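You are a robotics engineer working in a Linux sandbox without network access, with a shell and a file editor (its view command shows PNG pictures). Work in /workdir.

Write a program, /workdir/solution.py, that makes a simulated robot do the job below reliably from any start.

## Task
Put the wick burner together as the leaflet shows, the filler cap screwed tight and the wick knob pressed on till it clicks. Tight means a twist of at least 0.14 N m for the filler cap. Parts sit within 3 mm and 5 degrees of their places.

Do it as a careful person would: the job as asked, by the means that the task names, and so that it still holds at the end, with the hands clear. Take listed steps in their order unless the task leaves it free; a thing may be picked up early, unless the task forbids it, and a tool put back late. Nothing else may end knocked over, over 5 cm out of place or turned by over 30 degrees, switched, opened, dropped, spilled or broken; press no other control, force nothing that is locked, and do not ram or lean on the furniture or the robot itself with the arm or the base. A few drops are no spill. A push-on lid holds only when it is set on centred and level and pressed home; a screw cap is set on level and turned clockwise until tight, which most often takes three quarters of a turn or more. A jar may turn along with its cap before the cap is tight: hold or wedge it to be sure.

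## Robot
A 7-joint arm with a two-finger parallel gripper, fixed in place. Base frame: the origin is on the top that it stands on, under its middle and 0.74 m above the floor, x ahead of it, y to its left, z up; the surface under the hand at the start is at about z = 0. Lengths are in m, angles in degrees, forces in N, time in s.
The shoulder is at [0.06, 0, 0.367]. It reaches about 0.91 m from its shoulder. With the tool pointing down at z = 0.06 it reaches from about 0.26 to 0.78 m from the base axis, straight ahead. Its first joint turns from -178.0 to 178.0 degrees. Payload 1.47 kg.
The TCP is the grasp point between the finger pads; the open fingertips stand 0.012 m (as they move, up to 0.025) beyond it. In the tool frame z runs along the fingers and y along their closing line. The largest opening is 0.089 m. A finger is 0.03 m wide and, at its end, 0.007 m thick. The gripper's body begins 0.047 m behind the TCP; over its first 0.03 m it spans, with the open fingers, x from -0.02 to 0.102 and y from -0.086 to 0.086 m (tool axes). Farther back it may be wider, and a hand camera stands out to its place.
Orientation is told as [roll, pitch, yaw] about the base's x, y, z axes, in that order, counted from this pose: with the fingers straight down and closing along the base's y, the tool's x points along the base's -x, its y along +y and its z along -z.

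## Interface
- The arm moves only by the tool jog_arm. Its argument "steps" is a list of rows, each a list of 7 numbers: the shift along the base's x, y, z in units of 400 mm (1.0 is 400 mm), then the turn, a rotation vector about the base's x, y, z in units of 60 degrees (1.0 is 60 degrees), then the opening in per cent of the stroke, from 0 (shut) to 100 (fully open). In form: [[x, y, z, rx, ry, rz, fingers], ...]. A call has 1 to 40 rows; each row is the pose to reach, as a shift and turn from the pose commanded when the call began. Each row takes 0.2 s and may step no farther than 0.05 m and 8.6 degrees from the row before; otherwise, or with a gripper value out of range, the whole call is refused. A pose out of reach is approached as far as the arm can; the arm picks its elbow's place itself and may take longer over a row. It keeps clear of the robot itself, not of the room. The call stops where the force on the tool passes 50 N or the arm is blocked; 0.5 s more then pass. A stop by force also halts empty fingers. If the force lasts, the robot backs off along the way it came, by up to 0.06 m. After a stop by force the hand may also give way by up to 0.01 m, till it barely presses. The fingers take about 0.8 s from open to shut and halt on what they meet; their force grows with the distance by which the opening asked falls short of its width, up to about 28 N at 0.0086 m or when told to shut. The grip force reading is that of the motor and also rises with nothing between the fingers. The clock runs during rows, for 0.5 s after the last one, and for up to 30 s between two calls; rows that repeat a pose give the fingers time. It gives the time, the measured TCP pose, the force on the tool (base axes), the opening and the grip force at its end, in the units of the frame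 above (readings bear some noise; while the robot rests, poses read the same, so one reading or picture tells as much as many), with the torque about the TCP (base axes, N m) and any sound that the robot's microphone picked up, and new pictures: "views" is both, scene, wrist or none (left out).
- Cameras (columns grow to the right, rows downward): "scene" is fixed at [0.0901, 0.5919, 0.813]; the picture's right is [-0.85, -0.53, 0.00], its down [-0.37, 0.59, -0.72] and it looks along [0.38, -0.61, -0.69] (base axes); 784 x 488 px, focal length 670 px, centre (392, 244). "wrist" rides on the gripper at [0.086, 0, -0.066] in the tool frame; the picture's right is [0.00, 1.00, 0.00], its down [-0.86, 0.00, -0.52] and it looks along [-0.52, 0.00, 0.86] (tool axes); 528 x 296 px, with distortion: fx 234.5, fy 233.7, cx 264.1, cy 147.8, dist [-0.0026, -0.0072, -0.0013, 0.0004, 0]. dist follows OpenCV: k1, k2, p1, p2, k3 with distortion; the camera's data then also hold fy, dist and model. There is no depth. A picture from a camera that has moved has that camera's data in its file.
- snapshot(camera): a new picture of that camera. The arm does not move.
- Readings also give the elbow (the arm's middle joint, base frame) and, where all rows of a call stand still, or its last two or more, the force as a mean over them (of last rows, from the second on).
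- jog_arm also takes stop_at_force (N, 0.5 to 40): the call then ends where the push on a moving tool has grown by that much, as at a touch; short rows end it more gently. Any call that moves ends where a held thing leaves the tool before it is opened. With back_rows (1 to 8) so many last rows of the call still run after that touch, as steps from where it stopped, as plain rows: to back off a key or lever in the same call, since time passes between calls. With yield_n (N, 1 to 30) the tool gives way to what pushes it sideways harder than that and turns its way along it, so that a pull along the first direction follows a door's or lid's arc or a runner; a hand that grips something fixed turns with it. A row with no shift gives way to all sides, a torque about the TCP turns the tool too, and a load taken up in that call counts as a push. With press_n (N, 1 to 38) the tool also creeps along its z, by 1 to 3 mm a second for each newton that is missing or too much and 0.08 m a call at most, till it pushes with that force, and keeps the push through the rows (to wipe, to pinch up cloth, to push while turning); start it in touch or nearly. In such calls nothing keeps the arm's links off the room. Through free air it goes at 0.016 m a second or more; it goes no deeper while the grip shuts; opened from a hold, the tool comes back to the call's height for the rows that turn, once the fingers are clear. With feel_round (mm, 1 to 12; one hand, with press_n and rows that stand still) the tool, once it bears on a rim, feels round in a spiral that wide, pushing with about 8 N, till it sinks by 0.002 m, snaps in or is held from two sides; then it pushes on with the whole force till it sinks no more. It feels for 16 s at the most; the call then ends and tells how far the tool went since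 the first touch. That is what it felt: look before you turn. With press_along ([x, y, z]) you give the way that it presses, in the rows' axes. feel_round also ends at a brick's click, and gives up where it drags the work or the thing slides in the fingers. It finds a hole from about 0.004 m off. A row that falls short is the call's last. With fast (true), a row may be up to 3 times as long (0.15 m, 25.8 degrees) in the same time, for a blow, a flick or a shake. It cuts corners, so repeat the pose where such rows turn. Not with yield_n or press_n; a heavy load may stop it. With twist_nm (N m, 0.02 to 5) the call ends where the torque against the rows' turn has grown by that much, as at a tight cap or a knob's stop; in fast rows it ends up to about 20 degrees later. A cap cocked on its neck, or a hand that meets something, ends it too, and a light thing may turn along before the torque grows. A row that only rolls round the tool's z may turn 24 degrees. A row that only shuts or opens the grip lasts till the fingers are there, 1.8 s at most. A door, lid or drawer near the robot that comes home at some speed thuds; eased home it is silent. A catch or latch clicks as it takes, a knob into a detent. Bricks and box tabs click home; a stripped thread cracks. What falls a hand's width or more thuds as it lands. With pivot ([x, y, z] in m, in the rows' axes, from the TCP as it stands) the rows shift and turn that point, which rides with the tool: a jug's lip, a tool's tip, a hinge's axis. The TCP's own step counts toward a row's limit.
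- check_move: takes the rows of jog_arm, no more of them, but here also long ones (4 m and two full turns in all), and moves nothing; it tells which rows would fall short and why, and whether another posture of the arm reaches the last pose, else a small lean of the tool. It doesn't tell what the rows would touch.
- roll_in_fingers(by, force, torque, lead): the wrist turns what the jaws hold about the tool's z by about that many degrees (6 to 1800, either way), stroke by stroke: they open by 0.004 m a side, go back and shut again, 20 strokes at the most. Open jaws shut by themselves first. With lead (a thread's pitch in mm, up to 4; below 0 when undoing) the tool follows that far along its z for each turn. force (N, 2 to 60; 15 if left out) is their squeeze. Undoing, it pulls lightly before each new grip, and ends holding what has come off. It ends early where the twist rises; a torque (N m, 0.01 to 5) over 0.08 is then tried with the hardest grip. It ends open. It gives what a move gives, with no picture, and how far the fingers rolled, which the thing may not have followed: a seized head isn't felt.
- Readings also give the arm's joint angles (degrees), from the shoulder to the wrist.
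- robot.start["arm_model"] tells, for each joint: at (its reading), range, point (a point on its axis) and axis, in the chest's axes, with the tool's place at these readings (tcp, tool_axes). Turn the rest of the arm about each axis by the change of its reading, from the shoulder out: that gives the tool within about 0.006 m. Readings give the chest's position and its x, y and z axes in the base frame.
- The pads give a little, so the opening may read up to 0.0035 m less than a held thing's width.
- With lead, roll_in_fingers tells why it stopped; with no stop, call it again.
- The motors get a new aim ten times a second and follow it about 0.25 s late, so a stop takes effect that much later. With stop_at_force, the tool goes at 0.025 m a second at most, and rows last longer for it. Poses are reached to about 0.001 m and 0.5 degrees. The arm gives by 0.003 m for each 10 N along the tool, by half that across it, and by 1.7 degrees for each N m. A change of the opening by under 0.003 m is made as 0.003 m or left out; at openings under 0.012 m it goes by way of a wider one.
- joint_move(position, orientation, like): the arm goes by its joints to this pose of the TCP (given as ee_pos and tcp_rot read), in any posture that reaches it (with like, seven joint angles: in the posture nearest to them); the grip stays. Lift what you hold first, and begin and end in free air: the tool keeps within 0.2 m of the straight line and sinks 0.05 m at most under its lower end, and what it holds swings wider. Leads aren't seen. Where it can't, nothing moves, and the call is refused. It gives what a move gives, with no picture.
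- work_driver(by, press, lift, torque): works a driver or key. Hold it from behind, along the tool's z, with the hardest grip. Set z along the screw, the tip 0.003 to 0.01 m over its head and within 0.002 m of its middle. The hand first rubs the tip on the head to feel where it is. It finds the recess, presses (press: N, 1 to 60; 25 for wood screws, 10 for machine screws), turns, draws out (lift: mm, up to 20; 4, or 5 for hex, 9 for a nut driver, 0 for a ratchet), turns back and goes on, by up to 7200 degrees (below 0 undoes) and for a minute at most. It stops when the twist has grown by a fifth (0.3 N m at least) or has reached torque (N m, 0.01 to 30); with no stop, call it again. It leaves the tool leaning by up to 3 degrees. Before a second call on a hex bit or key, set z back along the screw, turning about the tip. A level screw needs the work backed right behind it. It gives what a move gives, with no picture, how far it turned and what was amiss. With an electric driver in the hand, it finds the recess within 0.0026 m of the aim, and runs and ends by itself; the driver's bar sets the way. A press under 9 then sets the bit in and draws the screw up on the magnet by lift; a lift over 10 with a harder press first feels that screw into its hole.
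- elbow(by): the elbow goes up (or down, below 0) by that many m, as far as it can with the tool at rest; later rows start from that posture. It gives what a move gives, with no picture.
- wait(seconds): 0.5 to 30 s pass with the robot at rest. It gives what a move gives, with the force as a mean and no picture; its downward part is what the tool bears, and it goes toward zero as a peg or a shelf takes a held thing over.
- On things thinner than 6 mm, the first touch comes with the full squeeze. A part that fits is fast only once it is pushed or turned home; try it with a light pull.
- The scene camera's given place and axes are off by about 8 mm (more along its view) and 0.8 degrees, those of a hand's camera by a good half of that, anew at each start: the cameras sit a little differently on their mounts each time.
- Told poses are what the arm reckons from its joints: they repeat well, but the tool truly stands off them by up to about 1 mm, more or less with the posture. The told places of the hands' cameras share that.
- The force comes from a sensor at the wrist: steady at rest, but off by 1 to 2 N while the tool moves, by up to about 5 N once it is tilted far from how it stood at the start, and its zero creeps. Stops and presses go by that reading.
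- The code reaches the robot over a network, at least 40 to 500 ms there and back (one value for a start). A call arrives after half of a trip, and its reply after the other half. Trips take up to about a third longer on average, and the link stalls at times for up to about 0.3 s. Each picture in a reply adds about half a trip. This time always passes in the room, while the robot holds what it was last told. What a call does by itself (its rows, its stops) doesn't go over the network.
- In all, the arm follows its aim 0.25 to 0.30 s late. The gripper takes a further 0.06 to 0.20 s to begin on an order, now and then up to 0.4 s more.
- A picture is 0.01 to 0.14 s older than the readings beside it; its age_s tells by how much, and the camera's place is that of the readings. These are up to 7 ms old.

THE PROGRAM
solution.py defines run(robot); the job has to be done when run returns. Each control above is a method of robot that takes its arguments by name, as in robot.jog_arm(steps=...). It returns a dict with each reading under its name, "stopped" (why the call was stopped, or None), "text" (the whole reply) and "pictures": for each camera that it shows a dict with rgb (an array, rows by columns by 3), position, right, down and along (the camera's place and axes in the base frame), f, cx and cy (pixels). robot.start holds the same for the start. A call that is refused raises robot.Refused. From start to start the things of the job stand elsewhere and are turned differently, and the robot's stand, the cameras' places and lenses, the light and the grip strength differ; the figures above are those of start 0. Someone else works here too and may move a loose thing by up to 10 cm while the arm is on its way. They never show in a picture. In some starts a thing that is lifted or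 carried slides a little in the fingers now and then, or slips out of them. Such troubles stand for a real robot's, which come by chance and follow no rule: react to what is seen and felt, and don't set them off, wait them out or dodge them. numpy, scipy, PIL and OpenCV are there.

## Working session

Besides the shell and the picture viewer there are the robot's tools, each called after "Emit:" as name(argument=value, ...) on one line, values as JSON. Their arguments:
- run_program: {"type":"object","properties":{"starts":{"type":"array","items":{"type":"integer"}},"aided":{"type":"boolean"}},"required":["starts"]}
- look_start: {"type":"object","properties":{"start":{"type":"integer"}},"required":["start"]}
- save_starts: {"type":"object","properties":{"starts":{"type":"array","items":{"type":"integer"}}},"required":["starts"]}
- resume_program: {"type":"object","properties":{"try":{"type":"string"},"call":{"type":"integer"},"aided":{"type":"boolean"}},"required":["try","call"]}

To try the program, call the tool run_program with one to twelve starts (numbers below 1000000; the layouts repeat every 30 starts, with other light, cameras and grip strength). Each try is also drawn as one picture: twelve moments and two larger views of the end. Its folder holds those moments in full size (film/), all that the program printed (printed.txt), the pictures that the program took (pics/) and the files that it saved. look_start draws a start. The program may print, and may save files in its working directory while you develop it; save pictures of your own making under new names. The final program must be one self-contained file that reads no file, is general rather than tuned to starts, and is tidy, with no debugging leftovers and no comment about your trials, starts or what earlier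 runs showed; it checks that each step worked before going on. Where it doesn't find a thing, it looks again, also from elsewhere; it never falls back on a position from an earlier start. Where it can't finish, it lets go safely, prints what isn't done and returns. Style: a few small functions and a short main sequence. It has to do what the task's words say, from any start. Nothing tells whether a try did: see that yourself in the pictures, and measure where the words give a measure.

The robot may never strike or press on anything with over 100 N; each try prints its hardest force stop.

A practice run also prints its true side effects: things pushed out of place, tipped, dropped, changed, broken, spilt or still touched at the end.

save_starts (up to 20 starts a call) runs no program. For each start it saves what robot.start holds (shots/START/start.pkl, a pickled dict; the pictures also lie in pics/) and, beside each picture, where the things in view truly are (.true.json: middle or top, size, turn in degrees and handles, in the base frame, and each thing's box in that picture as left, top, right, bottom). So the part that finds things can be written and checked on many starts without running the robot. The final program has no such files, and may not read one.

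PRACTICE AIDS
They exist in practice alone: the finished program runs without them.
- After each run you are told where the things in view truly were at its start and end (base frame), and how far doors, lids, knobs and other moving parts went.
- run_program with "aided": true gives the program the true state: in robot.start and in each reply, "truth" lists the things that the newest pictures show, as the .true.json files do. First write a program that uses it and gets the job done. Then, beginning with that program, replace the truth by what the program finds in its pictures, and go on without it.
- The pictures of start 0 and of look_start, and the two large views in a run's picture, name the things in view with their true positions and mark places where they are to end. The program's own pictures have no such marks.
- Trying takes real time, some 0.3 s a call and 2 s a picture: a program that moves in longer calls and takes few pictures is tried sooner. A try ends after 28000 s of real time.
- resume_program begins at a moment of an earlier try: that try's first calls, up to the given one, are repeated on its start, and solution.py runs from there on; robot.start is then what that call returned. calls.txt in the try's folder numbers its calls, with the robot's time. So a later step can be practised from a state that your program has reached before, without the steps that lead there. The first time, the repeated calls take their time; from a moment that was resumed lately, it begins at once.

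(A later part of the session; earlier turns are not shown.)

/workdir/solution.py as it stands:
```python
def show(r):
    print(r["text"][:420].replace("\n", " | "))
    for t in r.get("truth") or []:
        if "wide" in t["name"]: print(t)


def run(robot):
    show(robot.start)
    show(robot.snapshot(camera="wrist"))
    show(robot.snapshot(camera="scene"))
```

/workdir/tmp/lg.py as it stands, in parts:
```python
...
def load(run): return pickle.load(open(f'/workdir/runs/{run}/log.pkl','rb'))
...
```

Emit:
resume_program(try="053_start209", call=497, aided=true)

```text
start 209: the program ran to its end; ended at 1064 s after 2 calls; force stops 0; side effects: ws outer is still touched; picture: runs/054_start209/film.png
truly, at the start (base frame, m): stove tank middle [0.3, -0.393, 0.086], turned 132.0 degrees; stove wick middle [0.258, -0.207, 0.025], turned 124.0 degrees; stove wick middle [0.238, -0.177, 0.025], turned 124.0 degrees; stove wick middle [0.218, -0.147, 0.025], turned 124.0 degrees; stove wick middle [0.229, -0.227, 0.025], turned 124.0 degrees; stove wick middle [0.208, -0.197, 0.025], turned 124.0 degrees; stove wick middle [0.188, -0.168, 0.025], turned 124.0 degrees; narrow burner sleeve middle [0.432, -0.521, 0.036], turned 153.0 degrees; flame spreader middle [0.568, -0.496, 0.012], turned 130.0 degrees; wide burner sleeve middle [0.33, -0.624, 0.039], turned 153.0 degrees; wind shield middle [0.125, -0.287, 0.049], turned 133.0 degrees; pan support middle [0.456, -0.734, 0.013], turned 138.0 degrees; filler cap middle [0.614, -0.621, 0.009], turned 148.0 degrees; wick knob middle [0.078, -0.15, 0.011], turned 145.0 degrees; leaflet middle [-0.053, -0.422, 0.133], turned 138.0 degrees; wick holder middle [0.223, -0.187, 0.011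], turned 124.0 degrees
truly, at the end (base frame, m): stove tank middle [0.3, -0.393, 0.086], turned 132.0 degrees; stove wick middle [0.332, -0.387, 0.081], turned -44.0 degrees; stove wick middle [0.278, -0.369, 0.081], turned 47.0 degrees; stove wick middle [0.31, -0.362, 0.081], turned 107.0 degrees; narrow burner sleeve middle [0.301, -0.393, 0.094], turned 132.0 degrees; flame spreader middle [0.568, -0.496, 0.012], turned 130.0 degrees; wide burner sleeve middle [0.33, -0.624, 0.039], turned 152.0 degrees; wind shield middle [0.125, -0.287, 0.049], turned 133.0 degrees; pan support middle [0.456, -0.734, 0.013], turned 138.0 degrees; filler cap middle [0.218, -0.367, 0.062], turned -131.0 degrees; wick knob middle [0.364, -0.336, 0.069], turned 38.0 degrees; stove black tin middle [0.367, -0.976, 0.033], turned 155.0 degrees; leaflet middle [-0.053, -0.422, 0.133], turned 138.0 degrees
time_s: 1063.1 | ee_pos: [0.2911, -0.6402, 0.0847] | tcp_rot: [0.0, 0.1, 112.2] | force: [0.2, -0.5, 0.0] | mean force: [0.05, -0.35, 0.01] | ft_torque: [0.08, 0.04, 0.01] | finger_gap: 0.0056 | grip_force: 25.9 | joint angles: [-66.3, 60.4, -6.3, 65.1, 6.7, 54.7, -5.5] | elbow: [0.167, -0.2589, 0.466] | joints allow a turn about the tool's z of: [200.0, -190.0] | chest position: [0.0, -0.0, 0.3671] | chest axes: [[1.0, 0.0, 0.0], [0.0, 1.0
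{'name': 'wide burner sleeve', 'centre': [0.33, -0.624, 0.039], 'size': [0.09, 0.09, 0.078], 'yaw': 152.0, 'tilt': 0, 'foot_top_z': [0.0, 0.078]}
taken
{'name': 'wide burner sleeve', 'centre': [0.33, -0.624, 0.039], 'size': [0.09, 0.09, 0.078], 'yaw': 152.0, 'tilt': 0, 'foot_top_z': [0.0, 0.078]}
taken
{'name': 'wide burner sleeve', 'centre': [0.33, -0.624, 0.039], 'size': [0.09, 0.09, 0.078], 'yaw': 152.0, 'tilt': 0, 'foot_top_z': [0.0, 0.078]}
```

Emit:
resume_program(try="053_start209", call=498, aided=true)

```text
start 209: the program ran to its end; ended at 1066 s after 2 calls; force stops 0; side effects: ws outer is still touched; picture: runs/055_start209/film.png
truly, at the start (base frame, m): stove tank middle [0.3, -0.393, 0.086], turned 132.0 degrees; stove wick middle [0.258, -0.207, 0.025], turned 124.0 degrees; stove wick middle [0.238, -0.177, 0.025], turned 124.0 degrees; stove wick middle [0.218, -0.147, 0.025], turned 124.0 degrees; stove wick middle [0.229, -0.227, 0.025], turned 124.0 degrees; stove wick middle [0.208, -0.197, 0.025], turned 124.0 degrees; stove wick middle [0.188, -0.168, 0.025], turned 124.0 degrees; narrow burner sleeve middle [0.432, -0.521, 0.036], turned 153.0 degrees; flame spreader middle [0.568, -0.496, 0.012], turned 130.0 degrees; wide burner sleeve middle [0.33, -0.624, 0.039], turned 153.0 degrees; wind shield middle [0.125, -0.287, 0.049], turned 133.0 degrees; pan support middle [0.456, -0.734, 0.013], turned 138.0 degrees; filler cap middle [0.614, -0.621, 0.009], turned 148.0 degrees; wick knob middle [0.078, -0.15, 0.011], turned 145.0 degrees; leaflet middle [-0.053, -0.422, 0.133], turned 138.0 degrees; wick holder middle [0.223, -0.187, 0.011], turned 124.0 degrees
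truly, at the end (base frame, m): stove tank middle [0.3, -0.393, 0.086], turned 132.0 degrees; stove wick middle [0.332, -0.387, 0.081], turned -44.0 degrees; stove wick middle [0.278, -0.369, 0.081], turned 47.0 degrees; stove wick middle [0.31, -0.362, 0.081], turned 107.0 degrees; narrow burner sleeve middle [0.301, -0.393, 0.094], turned 132.0 degrees; flame spreader middle [0.568, -0.496, 0.012], turned 130.0 degrees; wide burner sleeve middle [0.33, -0.624, 0.07], turned 152.0 degrees; wind shield middle [0.125, -0.287, 0.049], turned 133.0 degrees; pan support middle [0.456, -0.734, 0.013], turned 138.0 degrees; filler cap middle [0.218, -0.367, 0.062], turned -131.0 degrees; wick knob middle [0.364, -0.336, 0.069], turned 38.0 degrees; stove black tin middle [0.367, -0.976, 0.033], turned 155.0 degrees; leaflet middle [-0.053, -0.422, 0.133], turned 138.0 degrees
time_s: 1064.9 | ee_pos: [0.2909, -0.6395, 0.1152] | tcp_rot: [0.0, 0.0, 112.2] | force: [-0.4, -0.3, -1.1] | ft_torque: [0.03, -0.01, 0.0] | finger_gap: 0.0056 | grip_force: 25.9 | joint angles: [-66.1, 57.1, -6.6, 65.9, 6.6, 57.3, -5.4] | elbow: [0.166, -0.253, 0.4819] | joints allow a turn about the tool's z of: [200.0, -190.0] | chest position: [0.0, -0.0, 0.3671] | chest axes: [[1.0, 0.0, 0.0], [0.0, 1.0, 0.0], [0.0, 0.0, 1.0]]
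{'name': 'wide burner sleeve', 'centre': [0.33, -0.623, 0.069], 'size': [0.09, 0.09, 0.078], 'yaw': 152.0, 'tilt': 0, 'foot_top_z': [0.03, 0.108]}
taken
{'name': 'wide burner sleeve', 'centre': [0.33, -0.624, 0.07], 'size': [0.09, 0.09, 0.078], 'yaw': 152.0, 'tilt': 0, 'foot_top_z': [0.031, 0.109]}
taken
{'name': 'wide burner sleeve', 'centre': [0.33, -0.624, 0.07], 'size': [0.09, 0.09, 0.078], 'yaw': 152.0, 'tilt': 0, 'foot_top_z': [0.031, 0.109]}
```

Emit:
resume_program(try="053_start209", call=499, aided=true)

```text
start 209: the program ran to its end; ended at 1069 s after 2 calls; force stops 0; side effects: ws outer is still touched; picture: runs/056_start209/film.png
truly, at the start (base frame, m): stove tank middle [0.3, -0.393, 0.086], turned 132.0 degrees; stove wick middle [0.258, -0.207, 0.025], turned 124.0 degrees; stove wick middle [0.238, -0.177, 0.025], turned 124.0 degrees; stove wick middle [0.218, -0.147, 0.025], turned 124.0 degrees; stove wick middle [0.229, -0.227, 0.025], turned 124.0 degrees; stove wick middle [0.208, -0.197, 0.025], turned 124.0 degrees; stove wick middle [0.188, -0.168, 0.025], turned 124.0 degrees; narrow burner sleeve middle [0.432, -0.521, 0.036], turned 153.0 degrees; flame spreader middle [0.568, -0.496, 0.012], turned 130.0 degrees; wide burner sleeve middle [0.33, -0.624, 0.039], turned 153.0 degrees; wind shield middle [0.125, -0.287, 0.049], turned 133.0 degrees; pan support middle [0.456, -0.734, 0.013], turned 138.0 degrees; filler cap middle [0.614, -0.621, 0.009], turned 148.0 degrees; wick knob middle [0.078, -0.15, 0.011], turned 145.0 degrees; leaflet middle [-0.053, -0.422, 0.133], turned 138.0 degrees; wick holder middle [0.223, -0.187, 0.011], turned 124.0 degrees
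truly, at the end (base frame, m): stove tank middle [0.3, -0.393, 0.086], turned 132.0 degrees; stove wick middle [0.332, -0.387, 0.081], turned -44.0 degrees; stove wick middle [0.322, -0.418, 0.081], turned -24.0 degrees; stove wick middle [0.29, -0.425, 0.081], turned 136.0 degrees; stove wick middle [0.278, -0.369, 0.081], turned 47.0 degrees; stove wick middle [0.31, -0.362, 0.081], turned 107.0 degrees; narrow burner sleeve middle [0.301, -0.393, 0.094], turned 132.0 degrees; flame spreader middle [0.568, -0.496, 0.012], turned 130.0 degrees; wide burner sleeve middle [0.33, -0.624, 0.13], turned 152.0 degrees; wind shield middle [0.125, -0.287, 0.049], turned 133.0 degrees; pan support middle [0.456, -0.734, 0.013], turned 138.0 degrees; filler cap middle [0.218, -0.367, 0.062], turned -131.0 degrees; wick knob middle [0.364, -0.336, 0.069], turned 38.0 degrees; stove black tin middle [0.367, -0.976, 0.033], turned 155.0 degrees; leaflet middle [-0.053, -0.422, 0.133], turned 138.0 degrees
time_s: 1067.4 | ee_pos: [0.2907, -0.6395, 0.1759] | tcp_rot: [0.0, 0.0, 112.2] | force: [-0.3, -0.4, -0.6] | ft_torque: [0.03, 0.01, 0.0] | finger_gap: 0.0056 | grip_force: 25.9 | joint angles: [-65.9, 52.1, -7.1, 64.7, 6.3, 63.6, -5.3] | elbow: [0.161, -0.243, 0.5059] | joints allow a turn about the tool's z of: [190.0, -190.0] | chest position: [0.0, -0.0, 0.3671] | chest axes: [[1.0, 0.0, 0.0], [0.0, 1.0, 0.0], [0.0, 0.0, 1.0]]
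{'name': 'wide burner sleeve', 'centre': [0.33, -0.623, 0.13], 'size': [0.09, 0.09, 0.078], 'yaw': 152.0, 'tilt': 0, 'foot_top_z': [0.091, 0.169]}
taken
{'name': 'wide burner sleeve', 'centre': [0.33, -0.624, 0.13], 'size': [0.09, 0.09, 0.078], 'yaw': 152.0, 'tilt': 0, 'foot_top_z': [0.091, 0.169]}
taken
{'name': 'wide burner sleeve', 'centre': [0.33, -0.624, 0.13], 'size': [0.09, 0.09, 0.078], 'yaw': 152.0, 'tilt': 0, 'foot_top_z': [0.091, 0.169]}
```

```bash
cd /workdir && cp tmp/final_053.py solution.py && cmp solution.py runs/053_start215/solution.py && python - <<'EOF'
import cv2,numpy as np,glob,json
# where the green tank shows in each wrist picture, projected to its top's height
for f in sorted(glob.glob('runs/053_start205/pics/*_wrist.png'))[:200]:
    d=json.load(open(f.replace('.png','.json'))); im=cv2.imread(f).astype(float)
    m=(im[...,1]>1.25*im[...,2])&(im[...,1]>1.02*im[...,0])&(im[...,1]>30)
    y,x=np.nonzero(m)
    A=np.array([d[k] for k in('right','down','along')]); e=np.array(d['position'])
    r=np.c_[(x-d['cx'])/d['f'],(y-d['cy'])/d['fy'],np.ones(len(x))]@A
    p=e+r*((0.045-e[2])/r[:,2])[:,None]; p=p[np.hypot(p[:,0]-.5,p[:,1]+.1)<0.2]
    if len(p)>3000: print(f[-13:-10],np.round((np.percentile(p[:,1],2),np.percentile(p[:,1],98)),3),'cam z %.2f'%e[2],end=' | ')
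EOF
```

```text
000 [-0.266  0.036] cam z 0.34 | 006 [-0.16   0.045] cam z 0.41 | 009 [-0.267 -0.02 ] cam z 0.31 | 013 [-0.254 -0.049] cam z 0.33 | 017 [-0.25  -0.049] cam z 0.32 | 021 [-0.254 -0.051] cam z 0.33 | 026 [-0.258 -0.06 ] cam z 0.30 | 030 [-0.253 -0.05 ] cam z 0.31 | 033 [-0.253 -0.057] cam z 0.43 | 037 [-0.253 -0.054] cam z 0.43 | 039 [-0.251 -0.051] cam z 0.45 | 044 [-0.256 -0.061] cam z 0.45 | 050 [-0.241 -0.047] cam z 0.36 | 069 [-0.253 -0.053] cam z 0.36 | 074 [-0.258 -0.069] cam z 0.36 | 090 [-0.254 -0.053] cam z 0.36 | 104 [-0.252 -0.052] cam z 0.40 | 107 [-0.253 -0.048] cam z 0.27 | 116 [-0.254 -0.048] cam z 0.25 | 121 [-0.252 -0.053] cam z 0.36 | 133 [-0.252 -0.052] cam z 0.41 | 137 [-0.244 -0.048] cam z 0.26 | 146 [-0.245 -0.048] cam z 0.24 | 150 [-0.254 -0.053] cam z 0.36 | 163 [-0.251 -0.053] cam z 0.41 | 168 [-0.256 -0.123] cam z 0.26 | 177 [-0.255 -0.119] cam z 0.24 | 183 [-0.253 -0.053] cam z 0.36 | 186 [-0.188 -0.069] cam z 0.18 | 196 [-0.252 -0.053] cam z 0.40 | 199 [-0.25  -0.046] cam z 0.27 | 208 [-0.251 -0.048] cam z 0.25 | 212 [-0.253 -0.053] cam z 0.36 | 216 [-0.194 -0.057] cam z 0.18 | 225 [-0.252 -0.053] cam z 0.41 | 229 [-0.233 -0.056] cam z 0.27 | 250 [-0.226 -0.055] cam z 0.25 | 254 [-0.255 -0.053] cam z 0.36 | 269 [-0.252 -0.053] cam z 0.41 | 273 [-0.254 -0.049] cam z 0.31 | 295 [-0.254 -0.048] cam z 0.28 | 300 [-0.26  -0.062] cam z 0.36 | 314 [-0.252 -0.052] cam z 0.39 | 318 [-0.255 -0.058] cam z 0.28 | 327 [-0.257 -0.058] cam z 0.26 | 424 [-0.253 -0.1  ] cam z 0.24 | 468 [-0.253 -0.053] cam z 0.39 | 471 [-0.179 -0.053] cam z 0.26 | 481 [-0.18  -0.056] cam z 0.25 | 503 [-0.256 -0.052] cam z 0.24 | 512 [-0.207 -0.061] cam z 0.22 | 521 [-0.254 -0.053] cam z 0.43 | 524 [-0.256 -0.053] cam z 0.31 | 532 [-0.256 -0.053] cam z 0.29 | 537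 [-0.259 -0.072] cam z 0.36 | 540 [-0.256 -0.097] cam z 0.23 | 549 [-0.253 -0.054] cam z 0.44 | 552 [-0.257 -0.052] cam z 0.32 | 557 [-0.259 -0.06 ] cam z 0.23 | 571 [-0.257 -0.052] cam z 0.30 | 579 [-0.179 -0.046] cam z 0.19 | 591 [-0.254 -0.051] cam z 0.33 | 599 [-0.256 -0.051] cam z 0.32 | 604 [-0.241 -0.049] cam z 0.36 | 607 [-0.258 -0.074] cam z 0.25 | 618 [-0.257 -0.051] cam z 0.33 | 626 [-0.259 -0.05 ] cam z 0.31 | 643 [-0.252 -0.054] cam z 0.36 | 646 [-0.168 -0.083] cam z 0.17 | 
```

View /workdir/runs/053_start205/film.png

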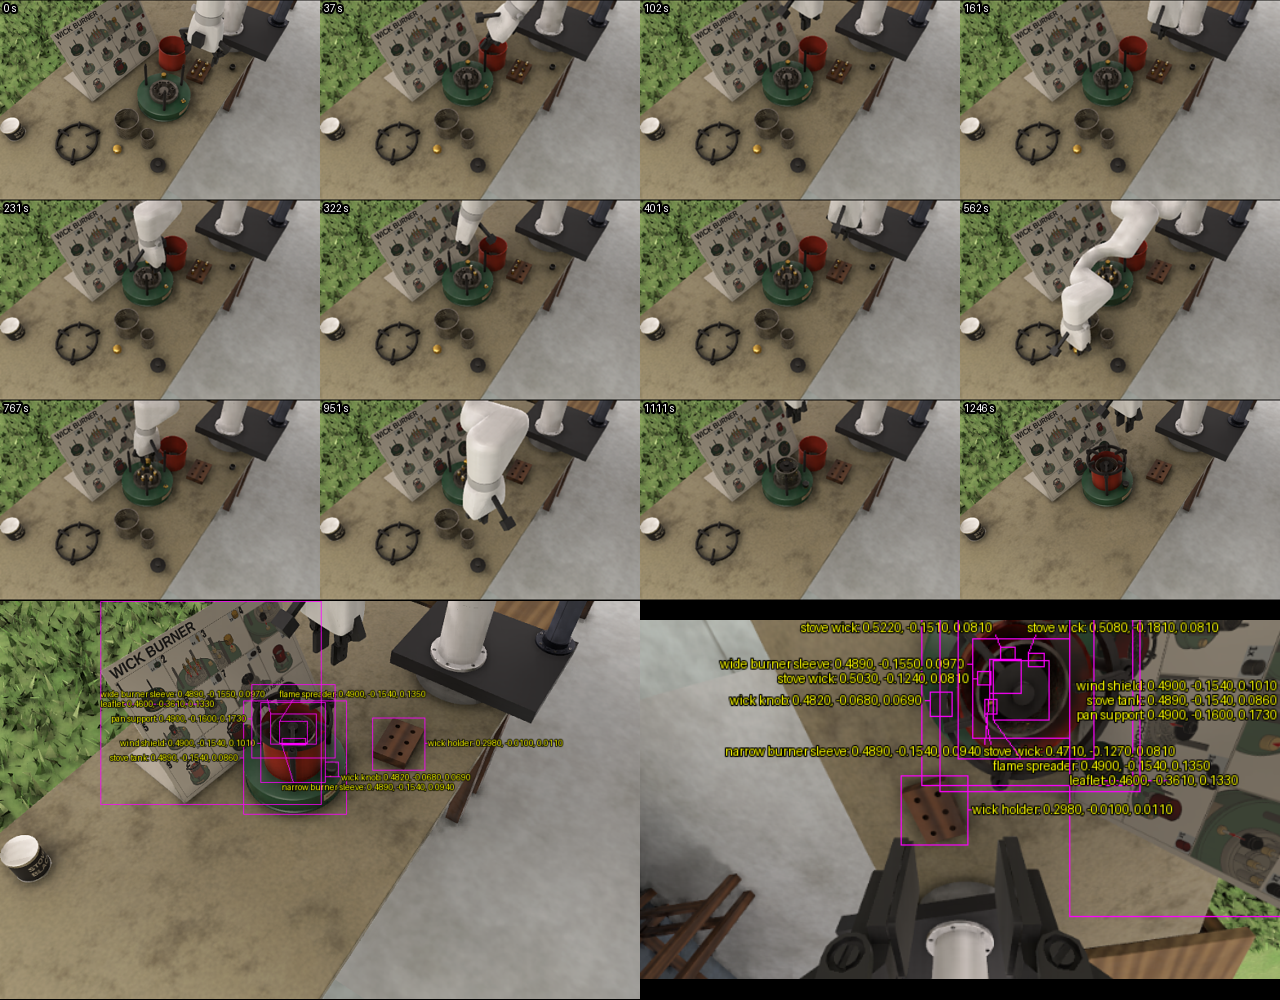

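```bash
cd /workdir && cmp solution.py runs/053_start204/solution.py && echo "same as the tested file"; python -m py_compile solution.py && echo compiles; grep -n "open(\|pickle\|truth\|DBG\|imwrite\|\.load\|TODO" solution.py; grep -n -i "#.*\(trial\|start\|run \)" solution.py; awk 'length>120' solution.py | wc -l; tail -14 solution.py
```

```text
same as the tested file
compiles
0
            release(arm)
        arm.home(outward_of(arm.tcp, arm.axes))


def run(robot):
    arm, bench, left = Arm(robot), Bench(), list(PARTS)
    try:
        survey(arm, bench)
        while left:
            fit(arm, bench, left[0])
            left.pop(0)
    except (Trouble, robot.Refused) as trouble:
        print(f"Not done: {', '.join(left)} ({trouble})")
    withdraw(arm, bench)
```

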